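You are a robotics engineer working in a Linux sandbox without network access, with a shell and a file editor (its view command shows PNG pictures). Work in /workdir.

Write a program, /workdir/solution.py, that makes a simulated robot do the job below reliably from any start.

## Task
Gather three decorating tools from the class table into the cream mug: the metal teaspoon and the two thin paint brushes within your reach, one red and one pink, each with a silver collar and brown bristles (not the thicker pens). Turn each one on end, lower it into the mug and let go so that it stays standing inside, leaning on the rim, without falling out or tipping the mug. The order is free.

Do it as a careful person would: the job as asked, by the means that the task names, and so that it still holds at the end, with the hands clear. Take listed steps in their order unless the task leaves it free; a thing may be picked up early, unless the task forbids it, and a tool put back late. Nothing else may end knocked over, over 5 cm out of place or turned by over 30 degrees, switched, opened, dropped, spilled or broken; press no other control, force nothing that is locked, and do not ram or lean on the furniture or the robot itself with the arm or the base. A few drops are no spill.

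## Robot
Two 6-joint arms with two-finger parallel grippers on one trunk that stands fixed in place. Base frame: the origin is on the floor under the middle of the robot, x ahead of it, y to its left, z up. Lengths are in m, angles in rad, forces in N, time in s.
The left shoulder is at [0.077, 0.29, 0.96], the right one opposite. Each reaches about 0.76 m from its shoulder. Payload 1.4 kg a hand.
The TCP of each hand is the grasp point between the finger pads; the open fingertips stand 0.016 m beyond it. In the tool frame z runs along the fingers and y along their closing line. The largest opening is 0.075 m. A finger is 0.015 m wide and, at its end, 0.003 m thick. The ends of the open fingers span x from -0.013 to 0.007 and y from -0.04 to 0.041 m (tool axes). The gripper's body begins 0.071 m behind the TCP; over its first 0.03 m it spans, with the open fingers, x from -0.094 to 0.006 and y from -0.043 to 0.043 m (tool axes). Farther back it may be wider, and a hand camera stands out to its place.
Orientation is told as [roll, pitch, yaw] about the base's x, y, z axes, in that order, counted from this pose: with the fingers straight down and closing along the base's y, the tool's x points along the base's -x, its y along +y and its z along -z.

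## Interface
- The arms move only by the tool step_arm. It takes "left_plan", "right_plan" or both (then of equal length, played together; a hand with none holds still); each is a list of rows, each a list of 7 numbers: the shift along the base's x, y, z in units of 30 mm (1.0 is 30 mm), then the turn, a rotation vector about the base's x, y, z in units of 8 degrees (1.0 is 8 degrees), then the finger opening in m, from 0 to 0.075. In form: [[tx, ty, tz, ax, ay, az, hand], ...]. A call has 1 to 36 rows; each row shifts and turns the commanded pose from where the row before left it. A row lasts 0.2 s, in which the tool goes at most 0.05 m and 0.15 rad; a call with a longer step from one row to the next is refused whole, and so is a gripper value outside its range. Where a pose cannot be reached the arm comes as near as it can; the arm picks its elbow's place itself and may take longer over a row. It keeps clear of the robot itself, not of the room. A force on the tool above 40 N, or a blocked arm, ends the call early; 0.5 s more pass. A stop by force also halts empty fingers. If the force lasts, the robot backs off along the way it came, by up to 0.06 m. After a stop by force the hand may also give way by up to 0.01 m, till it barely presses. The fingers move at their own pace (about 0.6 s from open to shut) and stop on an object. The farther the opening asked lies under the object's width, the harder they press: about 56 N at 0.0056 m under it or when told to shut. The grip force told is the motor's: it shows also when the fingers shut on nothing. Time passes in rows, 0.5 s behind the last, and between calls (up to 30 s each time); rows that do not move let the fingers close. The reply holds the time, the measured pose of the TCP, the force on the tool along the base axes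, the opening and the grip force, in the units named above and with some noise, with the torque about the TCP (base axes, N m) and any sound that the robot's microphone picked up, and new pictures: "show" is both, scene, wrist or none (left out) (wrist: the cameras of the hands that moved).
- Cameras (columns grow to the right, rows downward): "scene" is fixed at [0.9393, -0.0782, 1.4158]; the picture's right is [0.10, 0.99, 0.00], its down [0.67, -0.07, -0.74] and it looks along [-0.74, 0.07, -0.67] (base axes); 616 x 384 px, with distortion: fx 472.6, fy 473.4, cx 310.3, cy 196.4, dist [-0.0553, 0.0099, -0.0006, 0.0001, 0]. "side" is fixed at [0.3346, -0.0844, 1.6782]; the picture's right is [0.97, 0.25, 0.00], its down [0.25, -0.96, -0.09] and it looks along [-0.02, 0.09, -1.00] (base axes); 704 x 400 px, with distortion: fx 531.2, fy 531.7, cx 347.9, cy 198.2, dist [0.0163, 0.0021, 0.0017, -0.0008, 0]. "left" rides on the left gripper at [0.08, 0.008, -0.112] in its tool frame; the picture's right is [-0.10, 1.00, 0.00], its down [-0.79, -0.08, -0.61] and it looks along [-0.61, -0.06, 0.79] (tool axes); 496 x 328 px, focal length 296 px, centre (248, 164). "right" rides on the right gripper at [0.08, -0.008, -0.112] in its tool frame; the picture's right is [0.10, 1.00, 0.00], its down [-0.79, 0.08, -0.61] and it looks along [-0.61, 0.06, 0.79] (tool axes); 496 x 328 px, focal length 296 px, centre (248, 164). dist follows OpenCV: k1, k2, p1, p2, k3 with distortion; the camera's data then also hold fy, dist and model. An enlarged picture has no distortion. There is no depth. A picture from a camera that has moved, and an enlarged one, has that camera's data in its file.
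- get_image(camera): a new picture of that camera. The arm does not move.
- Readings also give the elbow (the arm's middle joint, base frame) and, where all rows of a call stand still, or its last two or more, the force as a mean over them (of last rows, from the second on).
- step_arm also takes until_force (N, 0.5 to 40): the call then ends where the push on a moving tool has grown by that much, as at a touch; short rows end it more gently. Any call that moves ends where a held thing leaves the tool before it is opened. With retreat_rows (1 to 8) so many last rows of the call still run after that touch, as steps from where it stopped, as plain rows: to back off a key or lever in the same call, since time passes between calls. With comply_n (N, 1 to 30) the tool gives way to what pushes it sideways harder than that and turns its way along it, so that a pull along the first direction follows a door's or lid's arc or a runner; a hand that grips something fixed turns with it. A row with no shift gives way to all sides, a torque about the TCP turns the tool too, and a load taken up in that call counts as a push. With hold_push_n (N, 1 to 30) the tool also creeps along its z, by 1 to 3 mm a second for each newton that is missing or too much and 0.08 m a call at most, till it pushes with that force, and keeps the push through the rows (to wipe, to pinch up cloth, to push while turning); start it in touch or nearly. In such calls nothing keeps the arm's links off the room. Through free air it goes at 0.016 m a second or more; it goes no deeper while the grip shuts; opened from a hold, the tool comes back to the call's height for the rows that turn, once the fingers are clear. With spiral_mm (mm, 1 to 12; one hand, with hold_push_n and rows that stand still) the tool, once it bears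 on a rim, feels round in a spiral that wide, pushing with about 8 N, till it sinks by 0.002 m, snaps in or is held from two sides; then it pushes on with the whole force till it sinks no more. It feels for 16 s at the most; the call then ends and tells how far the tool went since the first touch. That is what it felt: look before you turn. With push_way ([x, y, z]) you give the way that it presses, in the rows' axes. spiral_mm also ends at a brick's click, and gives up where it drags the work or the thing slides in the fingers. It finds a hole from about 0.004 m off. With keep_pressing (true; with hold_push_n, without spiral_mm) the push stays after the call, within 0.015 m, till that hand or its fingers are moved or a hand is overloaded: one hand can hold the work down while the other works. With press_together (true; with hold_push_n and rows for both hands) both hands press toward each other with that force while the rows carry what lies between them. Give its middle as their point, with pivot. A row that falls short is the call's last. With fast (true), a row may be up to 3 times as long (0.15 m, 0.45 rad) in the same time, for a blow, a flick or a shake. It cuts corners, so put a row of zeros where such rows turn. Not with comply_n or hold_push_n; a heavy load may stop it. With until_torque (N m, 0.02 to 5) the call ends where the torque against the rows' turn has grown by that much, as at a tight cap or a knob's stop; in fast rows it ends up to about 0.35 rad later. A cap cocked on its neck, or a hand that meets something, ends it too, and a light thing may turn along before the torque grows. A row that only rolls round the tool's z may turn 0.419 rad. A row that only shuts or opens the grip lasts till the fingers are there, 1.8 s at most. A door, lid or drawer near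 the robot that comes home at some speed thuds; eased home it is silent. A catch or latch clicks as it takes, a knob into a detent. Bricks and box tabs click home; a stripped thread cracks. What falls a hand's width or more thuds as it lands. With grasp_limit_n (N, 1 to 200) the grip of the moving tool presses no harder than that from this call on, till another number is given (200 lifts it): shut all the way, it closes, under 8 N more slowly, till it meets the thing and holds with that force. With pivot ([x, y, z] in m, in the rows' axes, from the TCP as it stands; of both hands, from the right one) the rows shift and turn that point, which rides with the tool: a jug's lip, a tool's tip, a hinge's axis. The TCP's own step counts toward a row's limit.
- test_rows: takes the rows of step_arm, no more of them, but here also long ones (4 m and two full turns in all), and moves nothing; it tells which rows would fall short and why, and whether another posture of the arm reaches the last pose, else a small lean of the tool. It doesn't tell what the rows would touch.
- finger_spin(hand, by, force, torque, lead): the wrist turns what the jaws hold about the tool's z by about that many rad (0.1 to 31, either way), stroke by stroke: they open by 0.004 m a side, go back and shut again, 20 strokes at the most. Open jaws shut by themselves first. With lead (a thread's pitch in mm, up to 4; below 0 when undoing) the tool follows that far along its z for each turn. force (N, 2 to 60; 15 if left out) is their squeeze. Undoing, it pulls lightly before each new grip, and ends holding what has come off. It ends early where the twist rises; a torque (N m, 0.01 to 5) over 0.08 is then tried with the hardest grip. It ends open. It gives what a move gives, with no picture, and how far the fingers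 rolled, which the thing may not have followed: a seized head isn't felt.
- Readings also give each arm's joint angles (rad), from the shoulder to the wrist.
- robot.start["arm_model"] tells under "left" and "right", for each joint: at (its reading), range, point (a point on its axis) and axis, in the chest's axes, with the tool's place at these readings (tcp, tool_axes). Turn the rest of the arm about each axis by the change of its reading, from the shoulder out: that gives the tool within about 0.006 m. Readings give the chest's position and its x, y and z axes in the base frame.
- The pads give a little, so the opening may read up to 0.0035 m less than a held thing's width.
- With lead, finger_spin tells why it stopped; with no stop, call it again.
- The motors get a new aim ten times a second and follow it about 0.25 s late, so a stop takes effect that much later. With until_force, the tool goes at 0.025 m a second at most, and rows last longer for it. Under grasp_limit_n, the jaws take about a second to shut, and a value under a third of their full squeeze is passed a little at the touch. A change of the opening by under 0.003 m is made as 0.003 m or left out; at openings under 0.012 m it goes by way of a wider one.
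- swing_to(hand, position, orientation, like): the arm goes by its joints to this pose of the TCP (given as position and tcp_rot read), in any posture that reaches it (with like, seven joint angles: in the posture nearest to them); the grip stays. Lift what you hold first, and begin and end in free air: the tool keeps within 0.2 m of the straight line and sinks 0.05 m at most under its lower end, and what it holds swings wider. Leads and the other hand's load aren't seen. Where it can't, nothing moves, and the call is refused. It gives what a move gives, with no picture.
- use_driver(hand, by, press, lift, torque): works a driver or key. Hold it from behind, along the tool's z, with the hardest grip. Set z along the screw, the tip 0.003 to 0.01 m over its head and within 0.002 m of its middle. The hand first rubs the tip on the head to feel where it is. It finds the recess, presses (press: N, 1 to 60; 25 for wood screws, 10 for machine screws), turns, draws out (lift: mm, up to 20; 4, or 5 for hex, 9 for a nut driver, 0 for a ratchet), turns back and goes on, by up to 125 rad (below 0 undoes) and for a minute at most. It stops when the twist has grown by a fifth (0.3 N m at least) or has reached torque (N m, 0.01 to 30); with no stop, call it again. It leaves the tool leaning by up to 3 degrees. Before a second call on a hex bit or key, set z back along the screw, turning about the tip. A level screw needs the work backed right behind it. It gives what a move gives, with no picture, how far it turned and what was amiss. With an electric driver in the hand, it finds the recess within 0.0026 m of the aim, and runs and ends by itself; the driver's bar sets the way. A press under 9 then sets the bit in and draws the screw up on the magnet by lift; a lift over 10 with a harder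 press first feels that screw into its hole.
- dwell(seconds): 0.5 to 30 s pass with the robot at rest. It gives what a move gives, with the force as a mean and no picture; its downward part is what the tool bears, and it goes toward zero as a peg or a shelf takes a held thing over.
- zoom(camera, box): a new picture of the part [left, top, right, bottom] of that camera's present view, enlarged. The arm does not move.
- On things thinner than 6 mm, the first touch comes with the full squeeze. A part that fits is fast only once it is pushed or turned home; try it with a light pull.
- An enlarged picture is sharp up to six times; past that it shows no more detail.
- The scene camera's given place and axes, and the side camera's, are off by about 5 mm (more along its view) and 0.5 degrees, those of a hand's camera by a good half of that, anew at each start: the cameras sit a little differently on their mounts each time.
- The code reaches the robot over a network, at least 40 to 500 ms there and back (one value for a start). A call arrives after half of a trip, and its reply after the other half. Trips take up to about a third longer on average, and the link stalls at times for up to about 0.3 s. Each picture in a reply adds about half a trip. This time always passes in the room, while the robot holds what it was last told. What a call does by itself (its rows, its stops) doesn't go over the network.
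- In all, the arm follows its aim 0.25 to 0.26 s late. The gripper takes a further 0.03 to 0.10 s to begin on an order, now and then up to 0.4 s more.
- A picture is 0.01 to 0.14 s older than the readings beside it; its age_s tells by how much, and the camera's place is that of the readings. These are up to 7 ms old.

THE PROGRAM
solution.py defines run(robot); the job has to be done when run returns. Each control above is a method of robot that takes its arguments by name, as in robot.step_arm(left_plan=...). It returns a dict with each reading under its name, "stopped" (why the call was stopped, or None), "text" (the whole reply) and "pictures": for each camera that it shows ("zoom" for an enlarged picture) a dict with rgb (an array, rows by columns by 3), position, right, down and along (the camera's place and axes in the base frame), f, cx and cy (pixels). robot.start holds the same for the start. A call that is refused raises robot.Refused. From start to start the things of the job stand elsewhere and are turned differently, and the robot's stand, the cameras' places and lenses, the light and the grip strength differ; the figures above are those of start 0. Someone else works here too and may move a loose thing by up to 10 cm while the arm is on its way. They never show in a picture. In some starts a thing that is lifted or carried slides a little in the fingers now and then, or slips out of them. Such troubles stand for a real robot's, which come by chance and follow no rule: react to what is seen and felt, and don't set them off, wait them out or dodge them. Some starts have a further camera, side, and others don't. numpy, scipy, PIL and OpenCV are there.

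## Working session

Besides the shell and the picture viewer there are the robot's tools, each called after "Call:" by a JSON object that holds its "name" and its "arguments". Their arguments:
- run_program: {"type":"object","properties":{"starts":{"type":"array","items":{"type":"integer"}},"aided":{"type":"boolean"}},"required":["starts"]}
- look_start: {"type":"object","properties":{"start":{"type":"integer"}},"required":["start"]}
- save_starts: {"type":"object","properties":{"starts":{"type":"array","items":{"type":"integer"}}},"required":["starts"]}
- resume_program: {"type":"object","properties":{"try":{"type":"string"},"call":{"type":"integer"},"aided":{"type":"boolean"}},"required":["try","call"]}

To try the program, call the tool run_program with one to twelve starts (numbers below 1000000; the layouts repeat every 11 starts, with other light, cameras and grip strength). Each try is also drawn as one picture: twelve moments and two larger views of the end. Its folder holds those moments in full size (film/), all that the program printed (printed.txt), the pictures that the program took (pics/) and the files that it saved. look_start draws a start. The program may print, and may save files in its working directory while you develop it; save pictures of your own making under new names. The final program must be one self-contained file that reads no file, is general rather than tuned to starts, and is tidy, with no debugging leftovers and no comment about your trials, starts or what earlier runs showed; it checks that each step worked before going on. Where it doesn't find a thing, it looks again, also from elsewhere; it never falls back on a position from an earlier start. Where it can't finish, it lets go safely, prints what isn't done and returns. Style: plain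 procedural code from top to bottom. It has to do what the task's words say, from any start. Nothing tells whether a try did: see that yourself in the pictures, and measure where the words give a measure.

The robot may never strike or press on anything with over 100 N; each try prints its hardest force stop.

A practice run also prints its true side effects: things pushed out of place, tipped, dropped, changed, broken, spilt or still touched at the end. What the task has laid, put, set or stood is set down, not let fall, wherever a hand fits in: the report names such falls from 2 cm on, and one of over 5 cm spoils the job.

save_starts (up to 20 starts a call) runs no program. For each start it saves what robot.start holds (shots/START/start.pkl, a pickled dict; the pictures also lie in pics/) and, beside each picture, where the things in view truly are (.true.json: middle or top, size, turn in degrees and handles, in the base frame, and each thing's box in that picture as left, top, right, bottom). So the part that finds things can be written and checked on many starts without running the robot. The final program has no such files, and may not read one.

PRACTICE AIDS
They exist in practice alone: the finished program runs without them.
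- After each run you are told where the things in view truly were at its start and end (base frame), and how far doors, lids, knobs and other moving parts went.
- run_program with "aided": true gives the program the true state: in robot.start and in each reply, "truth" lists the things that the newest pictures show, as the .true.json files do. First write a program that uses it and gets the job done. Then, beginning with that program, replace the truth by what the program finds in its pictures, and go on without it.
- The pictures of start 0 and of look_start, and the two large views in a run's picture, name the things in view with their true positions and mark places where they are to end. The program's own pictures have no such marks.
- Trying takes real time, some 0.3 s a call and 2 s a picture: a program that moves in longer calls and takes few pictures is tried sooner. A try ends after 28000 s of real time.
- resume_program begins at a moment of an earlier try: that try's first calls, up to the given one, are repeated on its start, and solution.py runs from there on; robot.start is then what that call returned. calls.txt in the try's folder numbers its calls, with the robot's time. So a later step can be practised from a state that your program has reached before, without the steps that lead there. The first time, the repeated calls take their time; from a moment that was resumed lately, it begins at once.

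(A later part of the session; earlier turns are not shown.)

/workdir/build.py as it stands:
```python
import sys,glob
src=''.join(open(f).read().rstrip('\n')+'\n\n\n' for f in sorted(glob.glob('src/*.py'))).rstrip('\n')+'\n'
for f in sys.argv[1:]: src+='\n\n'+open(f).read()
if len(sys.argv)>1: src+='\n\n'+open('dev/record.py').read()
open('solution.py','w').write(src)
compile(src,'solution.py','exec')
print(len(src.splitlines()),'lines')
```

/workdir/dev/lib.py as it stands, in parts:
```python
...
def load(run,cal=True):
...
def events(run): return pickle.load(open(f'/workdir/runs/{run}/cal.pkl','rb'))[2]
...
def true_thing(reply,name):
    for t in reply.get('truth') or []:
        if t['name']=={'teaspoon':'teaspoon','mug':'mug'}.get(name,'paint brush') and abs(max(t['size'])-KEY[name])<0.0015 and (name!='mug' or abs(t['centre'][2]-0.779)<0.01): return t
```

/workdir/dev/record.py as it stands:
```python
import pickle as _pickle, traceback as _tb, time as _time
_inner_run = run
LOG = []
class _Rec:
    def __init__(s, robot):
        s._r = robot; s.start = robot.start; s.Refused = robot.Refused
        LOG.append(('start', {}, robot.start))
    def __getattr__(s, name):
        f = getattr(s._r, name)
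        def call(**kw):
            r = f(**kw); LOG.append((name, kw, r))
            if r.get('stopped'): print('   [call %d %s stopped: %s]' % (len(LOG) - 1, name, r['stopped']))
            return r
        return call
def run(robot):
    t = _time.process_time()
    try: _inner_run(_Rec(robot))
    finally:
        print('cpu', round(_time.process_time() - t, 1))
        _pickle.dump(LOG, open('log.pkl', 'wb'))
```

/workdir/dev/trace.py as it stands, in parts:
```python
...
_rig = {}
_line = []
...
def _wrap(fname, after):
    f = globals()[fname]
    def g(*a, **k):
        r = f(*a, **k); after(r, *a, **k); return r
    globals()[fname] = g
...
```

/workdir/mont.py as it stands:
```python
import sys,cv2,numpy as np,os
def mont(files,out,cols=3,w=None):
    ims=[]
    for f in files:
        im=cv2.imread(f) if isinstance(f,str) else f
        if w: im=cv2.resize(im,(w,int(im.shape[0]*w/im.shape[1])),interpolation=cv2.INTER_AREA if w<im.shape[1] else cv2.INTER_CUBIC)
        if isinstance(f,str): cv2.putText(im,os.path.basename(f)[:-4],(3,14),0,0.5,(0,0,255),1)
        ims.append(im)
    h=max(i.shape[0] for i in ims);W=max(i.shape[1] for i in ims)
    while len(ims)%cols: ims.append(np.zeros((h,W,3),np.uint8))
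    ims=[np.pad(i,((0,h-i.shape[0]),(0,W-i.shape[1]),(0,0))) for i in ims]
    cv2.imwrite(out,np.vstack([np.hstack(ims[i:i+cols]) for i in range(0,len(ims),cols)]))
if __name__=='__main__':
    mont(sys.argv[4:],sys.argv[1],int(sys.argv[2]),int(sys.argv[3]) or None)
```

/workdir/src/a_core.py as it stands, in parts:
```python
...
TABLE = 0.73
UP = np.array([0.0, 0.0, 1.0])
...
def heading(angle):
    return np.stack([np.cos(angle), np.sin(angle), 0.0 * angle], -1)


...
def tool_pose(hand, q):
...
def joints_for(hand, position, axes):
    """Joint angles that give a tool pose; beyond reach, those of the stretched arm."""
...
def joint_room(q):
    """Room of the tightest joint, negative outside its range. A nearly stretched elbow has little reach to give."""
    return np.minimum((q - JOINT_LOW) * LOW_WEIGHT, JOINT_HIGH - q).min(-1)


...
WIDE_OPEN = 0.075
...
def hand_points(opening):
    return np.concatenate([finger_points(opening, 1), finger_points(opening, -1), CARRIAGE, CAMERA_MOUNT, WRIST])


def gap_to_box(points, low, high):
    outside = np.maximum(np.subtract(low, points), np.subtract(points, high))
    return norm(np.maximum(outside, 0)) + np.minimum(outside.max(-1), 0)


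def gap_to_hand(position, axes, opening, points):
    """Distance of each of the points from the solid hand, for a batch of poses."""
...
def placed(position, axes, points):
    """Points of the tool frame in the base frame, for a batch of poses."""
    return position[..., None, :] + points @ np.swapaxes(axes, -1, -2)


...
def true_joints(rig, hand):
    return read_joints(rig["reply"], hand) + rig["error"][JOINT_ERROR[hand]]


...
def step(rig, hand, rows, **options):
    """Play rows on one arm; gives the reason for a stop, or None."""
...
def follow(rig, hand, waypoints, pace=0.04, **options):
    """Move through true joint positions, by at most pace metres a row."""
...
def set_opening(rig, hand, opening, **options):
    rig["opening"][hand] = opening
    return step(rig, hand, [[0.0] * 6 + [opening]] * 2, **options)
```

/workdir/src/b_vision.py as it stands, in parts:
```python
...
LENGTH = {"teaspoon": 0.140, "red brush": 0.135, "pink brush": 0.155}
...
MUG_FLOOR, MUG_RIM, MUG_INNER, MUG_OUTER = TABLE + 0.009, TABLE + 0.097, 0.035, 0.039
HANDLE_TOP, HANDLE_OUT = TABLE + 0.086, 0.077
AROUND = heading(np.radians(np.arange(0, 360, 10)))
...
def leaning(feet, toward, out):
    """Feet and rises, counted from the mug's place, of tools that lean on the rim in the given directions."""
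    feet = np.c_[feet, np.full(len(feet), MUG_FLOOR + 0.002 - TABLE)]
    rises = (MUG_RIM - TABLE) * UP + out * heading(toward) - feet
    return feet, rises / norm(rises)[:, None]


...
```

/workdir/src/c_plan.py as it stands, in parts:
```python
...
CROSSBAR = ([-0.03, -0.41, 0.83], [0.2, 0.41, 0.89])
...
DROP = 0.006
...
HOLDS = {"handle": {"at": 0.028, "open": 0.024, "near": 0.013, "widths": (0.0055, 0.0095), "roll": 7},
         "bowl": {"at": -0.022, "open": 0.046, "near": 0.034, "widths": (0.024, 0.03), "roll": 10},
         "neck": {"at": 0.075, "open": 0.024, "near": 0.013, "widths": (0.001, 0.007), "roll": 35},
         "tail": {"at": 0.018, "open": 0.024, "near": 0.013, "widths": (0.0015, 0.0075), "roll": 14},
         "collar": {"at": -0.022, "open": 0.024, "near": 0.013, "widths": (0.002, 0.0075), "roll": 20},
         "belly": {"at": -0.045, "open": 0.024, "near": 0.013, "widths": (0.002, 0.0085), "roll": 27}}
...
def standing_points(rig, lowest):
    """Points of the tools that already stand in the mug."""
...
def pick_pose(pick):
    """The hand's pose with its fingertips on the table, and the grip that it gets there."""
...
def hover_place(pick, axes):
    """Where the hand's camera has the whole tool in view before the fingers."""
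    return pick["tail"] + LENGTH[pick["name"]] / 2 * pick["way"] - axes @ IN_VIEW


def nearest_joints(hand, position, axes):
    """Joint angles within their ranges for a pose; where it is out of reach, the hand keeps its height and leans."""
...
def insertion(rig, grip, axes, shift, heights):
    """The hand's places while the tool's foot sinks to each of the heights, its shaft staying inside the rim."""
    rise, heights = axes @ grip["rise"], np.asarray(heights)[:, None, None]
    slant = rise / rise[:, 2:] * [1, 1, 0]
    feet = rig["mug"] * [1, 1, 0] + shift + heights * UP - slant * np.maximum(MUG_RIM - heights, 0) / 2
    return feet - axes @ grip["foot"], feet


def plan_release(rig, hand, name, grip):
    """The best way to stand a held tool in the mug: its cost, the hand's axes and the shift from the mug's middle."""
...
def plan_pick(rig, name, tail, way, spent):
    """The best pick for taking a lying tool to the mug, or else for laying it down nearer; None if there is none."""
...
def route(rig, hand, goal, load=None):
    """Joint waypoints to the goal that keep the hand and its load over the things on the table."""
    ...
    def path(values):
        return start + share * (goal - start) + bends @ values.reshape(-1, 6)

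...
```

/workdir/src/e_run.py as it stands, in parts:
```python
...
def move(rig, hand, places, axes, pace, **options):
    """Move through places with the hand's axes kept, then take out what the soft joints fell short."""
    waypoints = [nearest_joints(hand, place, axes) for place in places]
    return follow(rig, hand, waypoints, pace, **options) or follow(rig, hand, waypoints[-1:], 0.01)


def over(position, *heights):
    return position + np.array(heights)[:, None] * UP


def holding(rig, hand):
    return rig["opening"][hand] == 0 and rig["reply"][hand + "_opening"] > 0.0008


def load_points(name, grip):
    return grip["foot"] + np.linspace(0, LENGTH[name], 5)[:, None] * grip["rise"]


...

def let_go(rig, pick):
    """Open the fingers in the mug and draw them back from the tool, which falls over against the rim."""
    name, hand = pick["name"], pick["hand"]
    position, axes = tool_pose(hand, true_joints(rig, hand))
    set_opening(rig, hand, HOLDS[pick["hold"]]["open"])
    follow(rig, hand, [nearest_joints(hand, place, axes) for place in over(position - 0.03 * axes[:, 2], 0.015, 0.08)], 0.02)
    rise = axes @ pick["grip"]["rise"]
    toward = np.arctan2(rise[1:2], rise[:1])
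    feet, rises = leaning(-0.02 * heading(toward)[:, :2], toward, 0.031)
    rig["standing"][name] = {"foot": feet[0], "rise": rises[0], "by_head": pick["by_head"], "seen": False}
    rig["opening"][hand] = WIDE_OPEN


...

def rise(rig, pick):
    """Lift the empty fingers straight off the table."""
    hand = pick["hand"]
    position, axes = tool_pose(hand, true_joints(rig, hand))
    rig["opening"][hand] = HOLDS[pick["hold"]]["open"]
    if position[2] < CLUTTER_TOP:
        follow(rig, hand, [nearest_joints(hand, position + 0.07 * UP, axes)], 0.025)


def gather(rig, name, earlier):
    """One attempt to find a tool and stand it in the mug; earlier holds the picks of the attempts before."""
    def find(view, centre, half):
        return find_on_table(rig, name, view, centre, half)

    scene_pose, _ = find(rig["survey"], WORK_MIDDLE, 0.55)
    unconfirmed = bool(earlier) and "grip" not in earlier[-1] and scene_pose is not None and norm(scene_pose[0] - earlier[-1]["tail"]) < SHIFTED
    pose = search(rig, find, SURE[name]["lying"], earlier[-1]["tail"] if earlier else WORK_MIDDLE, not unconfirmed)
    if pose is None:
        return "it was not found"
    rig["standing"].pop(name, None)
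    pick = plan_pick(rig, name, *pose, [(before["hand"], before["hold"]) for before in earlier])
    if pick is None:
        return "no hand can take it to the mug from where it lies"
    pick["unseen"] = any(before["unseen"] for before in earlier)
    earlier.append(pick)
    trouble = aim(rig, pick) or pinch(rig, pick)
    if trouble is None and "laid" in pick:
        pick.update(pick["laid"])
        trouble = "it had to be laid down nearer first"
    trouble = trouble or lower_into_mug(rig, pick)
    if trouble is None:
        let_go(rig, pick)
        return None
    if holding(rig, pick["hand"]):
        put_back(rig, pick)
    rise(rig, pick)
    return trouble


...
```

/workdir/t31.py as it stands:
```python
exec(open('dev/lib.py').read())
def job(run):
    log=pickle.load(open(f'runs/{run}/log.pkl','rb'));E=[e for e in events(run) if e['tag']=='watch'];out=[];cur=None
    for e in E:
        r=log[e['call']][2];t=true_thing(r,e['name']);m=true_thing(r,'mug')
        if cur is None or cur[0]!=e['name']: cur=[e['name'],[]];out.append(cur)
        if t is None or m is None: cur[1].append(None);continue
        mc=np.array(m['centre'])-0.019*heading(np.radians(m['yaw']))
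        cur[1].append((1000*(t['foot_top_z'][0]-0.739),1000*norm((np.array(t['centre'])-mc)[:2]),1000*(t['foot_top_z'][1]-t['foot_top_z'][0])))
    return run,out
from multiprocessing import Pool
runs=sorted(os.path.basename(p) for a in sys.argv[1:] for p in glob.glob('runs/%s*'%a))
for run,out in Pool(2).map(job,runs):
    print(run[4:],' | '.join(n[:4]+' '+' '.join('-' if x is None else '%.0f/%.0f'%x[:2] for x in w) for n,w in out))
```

```bash
cd /workdir && cat > t33.py <<'EOF'
exec(open('dev/lib.py').read())
R=pickle.load(open('dev/t32.pkl','rb'));rigs={}
def parts(rig,hand,position,axes,opening):
    ring = rig["mug"] * [1, 1, 0]
    mug = np.concatenate([ring + MUG_OUTER * AROUND + height * UP for height in (MUG_RIM, MUG_RIM - 0.04)])
    handle = np.concatenate([ring + radius * AROUND[::2] + height * UP for radius, height in ((0.058, HANDLE_TOP), (HANDLE_OUT, HANDLE_TOP - 0.018))])
    gaps = [gap_to_hand(position, axes, opening, points).min(-1, initial=1) for points in (mug, standing_points(rig, MUG_RIM), handle)]
    trunk = gap_to_box(placed(position, axes, hand_points(opening)), *CROSSBAR).min(-1)
    return ' '.join('%s %s'%(n,np.round(np.minimum(g*1000,99)).astype(int)) for n,g in zip(('mug','stand','handle','trunk'),gaps+[trunk]) if g.min()<0.03)+' room %.2f'%joint_room(joints_for(hand,position,axes)).min()
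for kind,tag,t,(s,name,tail,u,mug,standing) in R:
    if kind=='direct' or (kind=='shift' and float(tag.split(' c')[1].split()[0])<5): continue
    rig=rigs.setdefault(s,None) or load('006_start%d'%s)[0];rigs[s]=rig;rig['mug']=mug;rig['standing']=standing
    p=plan_pick(rig,name,tail,u,[])
    if p is None: print(kind,tag);continue
    position,axes,g=pick_pose(p);h=hover_place(p,axes);pl=np.array([position,position+0.04*UP,(position+h)/2,h])
    print(kind,tag,'t%.0f r%.0f'%(np.degrees(p['tilt']),np.degrees(p['roll'])),'laid' in p,'mid',(tail+0.07*u)[:2],'\n     ',parts(rig,p['hand'],pl,np.array([axes]*4),g['open']))
    c,axes,shift=plan_release(rig,p['hand'],name,g)
    if c>4 and 'laid' not in p: pl=insertion(rig,g,axes[None],shift,[MUG_FLOOR+DROP,MUG_RIM-0.03])[0][:,0];print('      release',parts(rig,p['hand'],pl,np.array([axes]*2),g['open']))
EOF
python3 t33.py
```

```text
costly L0 pink r0.20 mugr0.43 dm0.181 tail 8.6 1.4 t-24 r-11 False mid [0.218 0.162] 
      handle [ 9  7 26 87] trunk [36 41 35 23] room 0.07
costly L0 red  r0.33 mugr0.46 dm0.098 tail 16.5 1.9 t-10 r6 False mid [0.257 0.032] 
      mug [-2 -2 16 84] stand [41 28 52 99] handle [ -6 -14  24  74] trunk [25 43 37 34] room 0.16
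costly L0 pink r0.21 mugr0.46 dm0.217 collar 8.2 1.4 t-24 r16 False mid [0.201 0.145] 
      trunk [32 46 42 20] room 0.07
costly L1 red  r0.38 mugr0.42 dm0.088 tail 1.8 8.6 t10 r-6 False mid [ 0.291 -0.003] 
      mug [11 49 48 50] stand [18 39 43 89] handle [14 21 16 34] room 0.04
      release mug [ 3 41] stand [24 37] handle [ 6 44] room 0.21
shift L4 red  r0.37 mugr0.42 dm0.069 roll-27 c18.1 collar 0.6 1.5 t-10 r-27 True mid [0.292 0.014] 
      mug [15 15 39 68] handle [-9 15 39 52] trunk [-5  9 19 67] room 0.30
costly L4 pink r0.22 mugr0.45 dm0.259 collar 7.3 1.6 t-24 r16 False mid [0.205 0.14 ] 
      trunk [37 50 44 25] room 0.09
costly L4 pink r0.21 mugr0.41 dm0.167 collar 6.3 1.7 t-10 r-16 False mid [0.23  0.191] 
      mug [22 22 37 99] handle [-3 10 26 99] trunk [23 15 26 45] room 0.19
costly L5 teas r0.58 mugr0.55 dm0.083 bowl 8.1 0.5 t24 r10 False mid [ 0.624 -0.153] 
      mug [ 8  9  9 24] handle [-14  -3  -7  13] room 0.16
costly L5 teas r0.62 mugr0.55 dm0.091 handle 13.8 0.4 t31 r7 False mid [ 0.657 -0.137] 
      mug [ 0 10  8 14] handle [-12  10   0   7] room 0.11
costly L5 teas r0.60 mugr0.49 dm0.081 handle 20.9 0.2 t38 r-1 False mid [ 0.642 -0.159] 
      mug [-1  6 -6 -5] handle [-12   0 -18  -8] room 0.06
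shift L8 red  r0.37 mugr0.46 dm0.095 roll-22 c7.4 collar 0.6 1.5 t-17 r-22 True mid [0.297 0.017] 
      mug [21 21 23 77] handle [-5 11 25 68] trunk [25 40 63 96] room 0.18
costly L8 pink r0.28 mugr0.43 dm0.088 tail 6.7 2.6 t10 r-14 False mid [0.28  0.138] 
      trunk [13 13 27 54] room 0.26
costly L8 pink r0.22 mugr0.44 dm0.146 tail 7.7 1.8 t-10 r-8 False mid [0.243 0.17 ] 
      mug [14 14 44 99] handle [-14   3  48  99] trunk [25 36 35 24] room -0.34
```

```bash
cd /workdir; cat > t34.py <<'EOF'
exec(open('dev/lib.py').read())
for run in sorted(os.path.basename(p) for a in sys.argv[1:] for p in glob.glob('runs/%s*'%a)):
    out=[];cur=None
    for e in events(run):
        if e['tag']=='near': first=None
        if e['tag']!='entry': continue
        if first is None: first=e['grip'];out.append(' | '+e['name'][:4])
        g,s=e['found'];L=LENGTH[e['name']]-0.02
        ang=np.degrees(np.arcsin(np.cross(first['rise'],g['rise'])[1]));d=(g['foot']+L*g['rise'])-(first['foot']+L*first['rise'])
        out.append('%+3.0f/%+3.0f'%(ang,-1000*d@first['rise']))
    print(run[4:],' '.join(out))
EOF
python3 t34.py 010 012 013
```

```text
start20  | red   +0/ +1  | pink  +1/+14  -2/+11
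start21  | teas  -2/ +0  | red   +1/ +0  | pink  -1/ +4  -0/ +2
start22  | teas  -9/ +8  | red   -3/ -3  | pink  +1/ -1
start23  | teas  +1/ -9  | red   +3/+10  | pink  +2/ +9
start20  | teas  -2/ +2  -8/+12  | red   -1/ +2  -0/ +1  | pink  +2/ -1  +2/ -0
start24  | teas  +6/+15  +5/+18  | red   +2/ +3  +2/ +4  | pink  +1/ +5  -0/ +6
start25  | teas  -1/ +2  -2/ -3  | red   +0/ +5  -1/ +6  | pink  +0/ +3  +0/ +3
start26  | teas  +1/ -4  +2/ -0  | red   -0/ -4  -0/ -6  | pink  +1/ +1  +1/ +4
start27  | teas  -3/ -9  -2/-10  | red   +1/ -1  +1/ +4  | pink  +1/ +6  +1/ +7
start28  | teas  -0/ +8  +0/ +8  | red   +2/ -1  +1/ +1  | pink  +2/ -5  +1/ -2
start29  | teas  -0/ +4  +2/ -1  | red   +0/ -7  +0/ -6  | pink  +1/ +7  +1/ +5
start30  | teas  -1/ -2  -0/ -3  | red   +3/+10  +2/+11  | pink  -1/+12  +0/+14
start31  | teas  +8/ -2  +8/ -0  | red   +0/ +1  -0/ +2  | pink  +0/ +0  +0/ +1
start32  | teas  -1/ -1  -1/ -2  | red   +2/ -6  +2/ -6  | pink  +0/ -4  +2/ -1
start33  | teas  +2/ -1  +0/ +0  | red   -1/+10  +0/+13  | pink  -1/ +2  -0/ -3
start34  | teas  -2/ -3  +1/ +3  | red   -3/ -7  -3/ -7  | pink  +2/ +3  +1/ +7
start35  | teas  +2/ +4  +2/ +6  | red   -2/ +1  -2/ +0  | pink  -2/ +2  +0/ -0
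start36  | teas  +3/ -4  +4/ -4  | red   +0/ +4  +1/ +5  | pink  -3/ +5  -3/ +4
```

```bash
cd /workdir && python3 - <<'EOF'
p='src/e_run.py';s=open(p).read()
old=s[s.index('def let_go'):s.index('def rise(')]
new='''def expect_in_mug(rig, pick, toward):
    """Note that the tool should now stand in the mug, leaning in the given direction."""
    feet, rises = leaning(-0.02 * heading(np.array([toward]))[:, :2], np.array([toward]), 0.031)
    rig["standing"][pick["name"]] = {"foot": feet[0], "rise": rises[0], "by_head": pick["by_head"], "seen": False}


def let_go(rig, pick):
    """Open the fingers in the mug and draw them back from the tool, which falls over against the rim."""
    hand = pick["hand"]
    position, axes = tool_pose(hand, true_joints(rig, hand))
    set_opening(rig, hand, HOLDS[pick["hold"]]["open"])
    follow(rig, hand, [nearest_joints(hand, place, axes) for place in over(position - 0.03 * axes[:, 2], 0.015, 0.08)], 0.02)
    lean = axes @ pick["grip"]["rise"]
    expect_in_mug(rig, pick, np.arctan2(lean[1], lean[0]))
    rig["opening"][hand] = WIDE_OPEN


def put_back(rig, pick):
    """Lay the held tool down at the pick's place."""
    hand = pick["hand"]
    position, axes, _ = pick_pose(pick)
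    for _ in range(3):
        stop = travel(rig, hand, nearest_joints(hand, position + 0.09 * UP, axes), load_points(pick["name"], pick["grip"]))
        if not holding(rig, hand):
            return
        if not stop:
            break
    move(rig, hand, over(position, 0.04, 0.006), axes, 0.015)
    set_opening(rig, hand, HOLDS[pick["hold"]]["open"])


'''
s=s.replace(old,new)
s=s.replace('''    if pose is None:
        return "it was not found"
''','''    if pose is None:
        if earlier and name not in rig["standing"]:
            expect_in_mug(rig, earlier[-1], 0.0)
        return "it was not found on the table"
''')
open(p,'w').write(s)
EOF
cat > dev/slip.py <<'EOF'
_dropped = set()
_travel = travel
def travel(rig, hand, goal, load=None):
    name = _rig.get('now', {}).get('name')
    if load is None or name in _dropped or name not in DROP_THESE: return _travel(rig, hand, goal, load)
    _dropped.add(name)
    rng = np.random.default_rng(int(1e6 * abs(rig['reply'][hand + '_position'][0])))
    way = route(rig, hand, goal, load); k = int(rng.integers(1, len(way) + 1))
    follow(rig, hand, way[:k], 0.035)
    p, R = tool_pose(hand, true_joints(rig, hand))
    _line.append('DROP@%d z%.0f' % (k, 1000 * (placed(p, R, load)[:, 2].min() - TABLE)))
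    step(rig, hand, [[0.0] * 6 + [0.045]] * 4); step(rig, hand, [[0.0] * 7] * 2)
    return 'a held thing left the tool'
DROP_THESE = list(LENGTH)
def _searched(r, rig, name, view, centre, half):
    if view['camera'] != 'scene' or r[1] > 0.2: _line.append('f%s%.2f' % (name[0], r[1]))
_wrap('find_on_table', _searched)
EOF
python3 build.py dev/trace.py dev/slip.py
```

```text
1414 lines
```

Call:
{"name": "run_program", "arguments": {"starts": [37,39,40,43], "aided": true}}

```text
start 37: the program ran to its end; ended at 847 s after 349 calls; force stops 0; side effects: none; picture: runs/014_start37/film.png
truly, at the start (base frame, m): paint brush middle [0.298, 0.215, 0.733], turned 13.0 degrees; desk mug top [0.427, -0.043, 0.739], turned 70.0 degrees; paint brush middle [0.372, 0.072, 0.733], turned 51.0 degrees; teaspoon middle [0.523, -0.142, 0.739], turned -66.0 degrees; mug middle [0.433, -0.026, 0.779], turned 70.0 degrees; work mat middle [0.537, -0.066, 0.731], turned 45.0 degrees; dusting pouch middle [0.335, 0.353, 0.78], turned 125.0 degrees; fluted pastry cutter middle [0.391, 0.312, 0.748], turned 45.0 degrees; large round pastry cutter middle [0.469, 0.266, 0.745], turned 45.0 degrees; cornflour pot middle [0.335, 0.353, 0.749], turned 45.0 degrees; wooden rolling pin middle [0.629, 0.022, 0.743], turned 125.0 degrees; white paper sheet middle [0.142, 0.323, 0.73], its own corners [[0.17, 0.166, 0.73], [0.3, 0.304, 0.73], [0.115, 0.48, 0.73], [-0.015, 0.342, 0.73]], 100% lying open; dusting pouch middle [0.617, 0.152, 0.774], turned 85.0 degrees; glass ramekin middle [0.557, 0.303, 0.749], turned 45.0 degrees; cornflour pot middle [0.617, 0.152, 0.749], turned 45.0 degrees; buttercream tub lid middle [0.467, 0.424, 0.772], turned 145.0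 degrees
truly, at the end (base frame, m): paint brush middle [0.417, -0.049, 0.803], turned -140.0 degrees; desk mug top [0.429, -0.042, 0.739], turned 71.0 degrees; paint brush middle [0.436, -0.037, 0.795], turned 59.0 degrees; teaspoon middle [0.481, -0.039, 0.739], turned -91.0 degrees; cupcake box lid middle [0.266, 0.518, 0.793], turned to -0.0 degrees (shut 0.0, open 125.0); plain cupcake middle [0.259, 0.574, 0.763], turned -145.0 degrees; plain cupcake middle [0.202, 0.519, 0.763], turned 138.0 degrees; cupcake box middle [0.258, 0.518, 0.765], turned 44.0 degrees; plain cupcake middle [0.314, 0.517, 0.763], turned 9.0 degrees; plain cupcake middle [0.257, 0.462, 0.763], turned -68.0 degrees; large mint fondant bag middle [0.011, 0.677, 0.74], turned 135.0 degrees; wooden rolling pin middle [0.001, 0.473, 0.743], turned 49.0 degrees; dusting pouch middle [0.335, 0.353, 0.78], turned 125.0 degrees; gel pen middle [0.463, 0.605, 0.735], turned 37.0 degrees; bottle photo prop middle [0.306, 0.82, 0.732], turned 41.0 degrees; cornflour pot middle [0.335, 0.353, 0.749], turned 45.0 degrees
truly, parts that move: cupcake box lid turns from 0 (shut) to 125 (open) degrees: -0 at the start, -0 to -0 on the way, -0 at the end
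ft0.60 ft0.60
The teaspoon: it slipped out on the way to the mug.
teas r bowl t24 r-2 h0.46 n0.50 o27.0 DROP@10 z120 ft0.51 ft0.51
The teaspoon: it no longer lay where it had been seen.
The teaspoon: it was not found on the table.
teas l handle t45 r-7 h0.24 ft0.51 ft0.51 look ft0.11 look ft0.31 look ft0.10 look ft0.15 look ft0.30 look ft0.10 look ft0.08 look ft0.09 look ft0.14 look ft0.06 look ft0.00 look ft0.10 T2:0.06 ft0.50 fr0.91 fr0.91
The red brush: it slipped out on the way to the mug.
red  l collar t24 r-4 h0.91 n0.90 o4.0 DROP@6 z125 fr0.94 fr0.94
red  l collar t-10 r0 h0.90 n0.62 o4.2 m0 held0.58 d7 o4.2 m0 held0.56 d3 o4.2 m0 m0 T2:0.11 ft0.52 R2:0.42 fr0.37 fp0.88 fp0.88
The pink brush: it slipped out on the way to the mug.
pink l collar t-10 r0 h0.81 n0.54 o4.6 DROP@8 z109 fp0.87 fp0.87
The teaspoon: it was not found on the table.
The teaspoon: it was not found on the table.
The teaspoon: it was not found on the table.
Not done: the teaspoon is not in the mug; it was not found on the table.
pink l collar t-10 r-4 h0.88 n0.53 o4.2 m0 held0.55 d8 o4.2 m0 held0.51 d0 o4.0 m0 m0 T2:0.09 ft0.49 R2:0.24 P2:0.44 ft0.49 ft0.49 look ft0.15 look ft0.31 look ft0.11 look ft0.13 look ft0.28 look ft0.25 look ft0.10 look ft0.11 look ft0.15 look ft0.12 look ft0.00 look ft0.05 T2:0.10 ft0.52 R2:0.25 P2:0.42 ft0.52 ft0.52 look ft0.12 look ft0.31 look ft0.10 look ft0.13 look ft0.18 look ft0.25 look ft0.11 look ft0.12 look ft0.15 look ft0.08 look ft0.00 look ft0.10 T2:0.15 ft0.53 R2:0.32 P2:0.41 ft0.53 ft0.53 look ft0.13 look ft0.32 look ft0.15 look ft0.15 look ft0.26 look ft0.24 look ft0.09 look ft0.13 look ft0.15 look ft0.08 look ft0.00 look ft0.09 T2:0.13 ft0.51 R2:0.33 P2:0.42
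cpu 149.4

start 39: the program ran to its end; ended at 437 s after 235 calls; force stops 0; side effects: brush was dropped, not set down; picture: runs/014_start39/film.png
truly, at the start (base frame, m): paint brush middle [0.47, 0.178, 0.733], turned 14.0 degrees; paint brush middle [0.527, 0.034, 0.733], turned 40.0 degrees; teaspoon middle [0.454, -0.271, 0.739], turned 164.0 degrees; mug middle [0.439, -0.151, 0.779], turned 146.0 degrees; work mat middle [0.483, -0.176, 0.731], turned 0.0 degrees; wooden rolling pin middle [0.61, -0.179, 0.743], turned 80.0 degrees; white paper sheet middle [0.479, 0.378, 0.73], its own corners [[0.387, 0.248, 0.73], [0.577, 0.253, 0.73], [0.571, 0.508, 0.73], [0.381, 0.503, 0.73]], 100% lying open; wooden rolling pin middle [0.485, 0.584, 0.743], turned 4.0 degrees; mobile phone middle [0.456, 0.662, 0.734], turned 4.0 degrees; yellow fondant bag middle [0.697, -0.219, 0.74], turned 2.0 degrees; dusting pouch middle [0.694, -0.078, 0.774], turned 40.0 degrees; cornflour pot middle [0.694, -0.078, 0.749], turned 0.0 degrees
truly, at the end (base frame, m): paint brush middle [0.475, -0.149, 0.808], turned 168.0 degrees; paint brush middle [0.481, -0.154, 0.803], turned 147.0 degrees; teaspoon middle [0.474, -0.168, 0.802], turned -156.0 degrees
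truly, parts that move: cupcake box lid turns from 0 (shut) to 125 (open) degrees: -0 at the start, -0 to -0 on the way, -0 at the end; plain cupcake box lid turns from 0 (shut) to 125 (open) degrees: 143.2 at the start, 143.2 to 143.2 on the way, 143.2 at the end
ft0.77 ft0.77
The teaspoon: it slipped out on the way to the mug.
The teaspoon: it was not found on the table.
teas r handle t-10 r4 h0.74 n0.20 o7.2 DROP@18 z118 ft0.20 ft0.20 look ft0.16 look ft0.23 look ft0.12 look ft0.10 look ft0.14 look ft0.08 look ft0.09 look ft0.14 look ft0.07 look ft0.09 look ft0.22 look ft0.10 T2:0.16 fr0.92 fr0.92
The red brush: it slipped out on the way to the mug.
red  r tail t24 r0 h0.78 n0.79 o3.0 DROP@14 z158 fr0.90 fr0.90
red  l tail t-17 r-3 h0.94 n0.50 o2.7 m2 held0.75 d8 o3.0 m0 held0.72 d5 o3.0 m0 m1 T2:0.22 R2:0.53 fr0.37 fp0.86 fp0.86
The pink brush: it slipped out on the way to the mug.
The pink brush: it was not found on the table.
The teaspoon and both brushes stand in the mug.
pink r tail t24 r6 h0.79 n0.74 o2.7 DROP@20 z172 fp0.25 fp0.25 look fp0.00 look fp0.00 look fp0.00 look fp0.00 look fp0.00 look fp0.20 look fp0.00 look fp0.21 look fp0.00 look fp0.00 look fp0.00 look fp0.00 T2:0.16 R2:0.48 P2:0.38
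cpu 86.0

start 40: the program ran to its end; ended at 364 s after 261 calls; force stops 0; side effects: none; picture: runs/014_start40/film.png
truly, at the start (base frame, m): paint brush middle [0.556, 0.253, 0.733], turned 173.0 degrees; desk mug top [0.525, -0.045, 0.739], turned -106.0 degrees; paint brush middle [0.531, 0.138, 0.733], turned 44.0 degrees; teaspoon middle [0.564, -0.322, 0.738], turned -79.0 degrees; mug middle [0.52, -0.062, 0.779], turned -106.0 degrees; work mat middle [0.583, -0.126, 0.731], turned 0.0 degrees; wooden rolling pin middle [0.585, 0.634, 0.743], turned 4.0 degrees; white paper sheet middle [0.579, 0.428, 0.73], its own corners [[0.487, 0.298, 0.73], [0.677, 0.303, 0.73], [0.671, 0.558, 0.73], [0.481, 0.553, 0.73]], 100% lying open; mobile phone middle [0.556, 0.712, 0.734], turned 4.0 degrees; wooden rolling pin middle [0.71, -0.129, 0.743], turned 80.0 degrees; mobile phone middle [0.549, 0.852, 0.734], turned -1.0 degrees
truly, at the end (base frame, m): paint brush middle [0.542, -0.043, 0.804], turned 32.0 degrees; desk mug top [0.526, -0.043, 0.739], turned -106.0 degrees; paint brush middle [0.533, -0.037, 0.793], turned -156.0 degrees; teaspoon middle [0.546, -0.06, 0.805], turned 153.0 degrees
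truly, parts that move: cupcake box lid turns from 0 (shut) to 125 (open) degrees: -0 at the start, -0 to -0 on the way, -0 at the end; plain cupcake box lid turns from 0 (shut) to 125 (open) degrees: 143.2 at the start, 143.2 to 143.2 on the way, 143.2 at the end
ft0.53 ft0.53
The teaspoon: it slipped out on the way to the mug.
teas r handle t31 r0 h0.44 n0.40 o7.3 DROP@4 z141 ft0.58 ft0.58
teas r handle t31 r0 h0.28 n0.31 o7.0 m2 held0.31 d1 o7.0 m1 held0.31 d9 o7.0 m0 m1 T2:0.13 ft0.24 fr0.95 fr0.95
The red brush: it no longer lay where it had been seen.
red  r tail t31 r0 h0.75 n0.08 h0.00 fr0.90 fr0.90
The red brush: it slipped out on the way to the mug.
red  l tail t24 r-3 h0.77 n0.77 o3.1 DROP@5 z154 fr0.91 fr0.91
red  l tail t24 r0 h0.81 n0.73 o3.1 m1 held0.93 d4 o3.1 m0 held0.93 d1 o3.1 m0 m3 T2:0.20 ft0.25 R2:0.55 fr0.46 fp0.86 fp0.86
The pink brush: it slipped out on the way to the mug.
pink l collar t24 r0 h0.88 n0.84 o4.5 DROP@7 z119 fp0.74 fp0.74
The teaspoon and both brushes stand in the mug.
pink l collar t24 r0 h0.84 n0.89 o3.9 m0 held0.72 d10 o3.9 m0 held0.72 d2 o3.9 m0 m1 T2:0.18 ft0.23 R2:0.27 P2:0.37
cpu 78.9

start 43: the program ran to its end; ended at 357 s after 233 calls; force stops 0; side effects: none; picture: runs/014_start43/film.png
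truly, at the start (base frame, m): paint brush middle [0.412, 0.157, 0.733], turned 178.0 degrees; desk mug top [0.376, -0.188, 0.739], turned 118.0 degrees; paint brush middle [0.424, -0.008, 0.733], turned 32.0 degrees; teaspoon middle [0.485, -0.291, 0.739], turned 84.0 degrees; mug middle [0.368, -0.172, 0.779], turned 118.0 degrees; work mat middle [0.433, -0.226, 0.731], turned 0.0 degrees; white paper sheet middle [0.429, 0.328, 0.73], its own corners [[0.337, 0.198, 0.73], [0.527, 0.203, 0.73], [0.521, 0.458, 0.73], [0.331, 0.453, 0.73]], 100% lying open; wooden rolling pin middle [0.435, 0.534, 0.743], turned 4.0 degrees; wooden rolling pin middle [0.56, -0.229, 0.743], turned 80.0 degrees; mobile phone middle [0.406, 0.612, 0.734], turned 4.0 degrees; yellow fondant bag middle [0.647, -0.269, 0.74], turned 2.0 degrees; plain cupcake middle [0.61, 0.424, 0.763], turned 93.0 degrees; dusting pouch middle [0.644, -0.128, 0.774], turned 40.0 degrees; plain cupcake middle [0.608, 0.345, 0.763], turned -113.0 degrees; cornflour pot middle [0.644, -0.128, 0.749], turned 0.0 degrees; cupcake box lid middle [0.654, 0.379, 0.793], turned to -0.0 degrees (shut 0.0, open 125.0)
truly, at the end (base frame, m): paint brush middle [0.362, -0.18, 0.803], turned 120.0 degrees; desk mug top [0.376, -0.188, 0.739], turned 118.0 degrees; paint brush middle [0.4, -0.183, 0.803], turned -33.0 degrees; teaspoon middle [0.383, -0.193, 0.795], turned -28.0 degrees; mobile phone middle [0.406, 0.612, 0.734], turned 4.0 degrees; wooden rolling pin middle [0.435, 0.534, 0.743], turned 4.0 degrees
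truly, parts that move: cupcake box lid turns from 0 (shut) to 125 (open) degrees: -0 at the start, -0 to -0 on the way, -0 at the end
ft0.63 ft0.63
The teaspoon: it slipped out on the way to the mug.
teas r handle t31 r0 h0.64 n0.58 o7.0 DROP@13 z129 ft0.63 ft0.63
The teaspoon: it no longer lay where it had been seen.
teas r handle t38 r1 h0.22 ft0.63 ft0.63 look ft0.42 look ft0.48
teas r bowl t-10 r0 h0.45 n0.45 o27.3 m1 held0.17 d21 o27.3 m0 held0.10 d8 o27.3 m0 m1 T2:0.24 fr0.91 fr0.91
The red brush: it slipped out on the way to the mug.
red  r tail t24 r6 h0.76 n0.71 o3.1 DROP@3 z140 fr0.86 fr0.86
red  l collar t-10 r-4 h0.84 n0.56 o3.9 m0 held0.80 d8 o3.9 m0 held0.85 d1 o3.9 m1 m1 T2:0.26 R2:0.51 fr0.38 fp0.77 fp0.77
The pink brush: it slipped out on the way to the mug.
pink r collar t10 r8 h0.90 n0.89 o3.6 DROP@13 z156 fp0.87 fp0.87
The teaspoon and both brushes stand in the mug.
pink r collar t10 r-8 h0.84 n0.84 o4.4 m1 held0.73 d4 o4.4 m1 held0.82 d2 o4.4 m0 m0 T2:0.24 R2:0.47 P2:0.59
cpu 75.3
```

```bash
cd /workdir; C=4 python3 t16.py teas hover 014_start37 014_start40 014_start43 && python3 - <<'EOF'
exec(open('dev/lib.py').read())
for run in['014_start37','014_start40','014_start43']:
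    log=pickle.load(open(f'runs/{run}/log.pkl','rb'))
    for e in events(run):
        if e['tag']=='hover' and e['name']=='teaspoon': print(run,e['call'],round(e['found'][1],2),true_thing(log[e['call']][2],'teaspoon'))
EOF
```

```text
014_start37 34 0.46 {'name': 'teaspoon', 'centre': [0.523, -0.142, 0.739], 'size': [0.14, 0.029, 0.014], 'yaw': -66.0, 'tilt': 0, 'foot_top_z': [0.732, 0.746], 'handles': [[0.514, -0.125, 0.738]]}
014_start37 57 0.24 {'name': 'teaspoon', 'centre': [0.481, -0.039, 0.739], 'size': [0.14, 0.029, 0.014], 'yaw': -91.0, 'tilt': 18, 'foot_top_z': [0.727, 0.751], 'handles': [[0.481, -0.02, 0.739]]}
014_start40 36 0.44 {'name': 'teaspoon', 'centre': [0.564, -0.322, 0.738], 'size': [0.14, 0.029, 0.014], 'yaw': -79.0, 'tilt': 1, 'foot_top_z': [0.729, 0.746], 'handles': [[0.56, -0.303, 0.738]]}
014_start40 62 0.28 {'name': 'teaspoon', 'centre': [0.54, -0.264, 0.738], 'size': [0.14, 0.029, 0.014], 'yaw': -20.0, 'tilt': 5, 'foot_top_z': [0.728, 0.747], 'handles': [[0.522, -0.258, 0.738]]}
014_start43 30 0.64 {'name': 'teaspoon', 'centre': [0.485, -0.291, 0.739], 'size': [0.14, 0.029, 0.014], 'yaw': 84.0, 'tilt': 0, 'foot_top_z': [0.732, 0.746], 'handles': [[0.483, -0.31, 0.738]]}
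014_start43 53 0.22 {'name': 'teaspoon', 'centre': [0.387, -0.312, 0.74], 'size': [0.14, 0.029, 0.014], 'yaw': 36.0, 'tilt': 176, 'foot_top_z': [0.728, 0.751], 'handles': [[0.371, -0.323, 0.741]]}
014_start43 66 0.45 {'name': 'teaspoon', 'centre': [0.387, -0.312, 0.74], 'size': [0.14, 0.029, 0.014], 'yaw': 36.0, 'tilt': 176, 'foot_top_z': [0.728, 0.751], 'handles': [[0.371, -0.323, 0.741]]}
```

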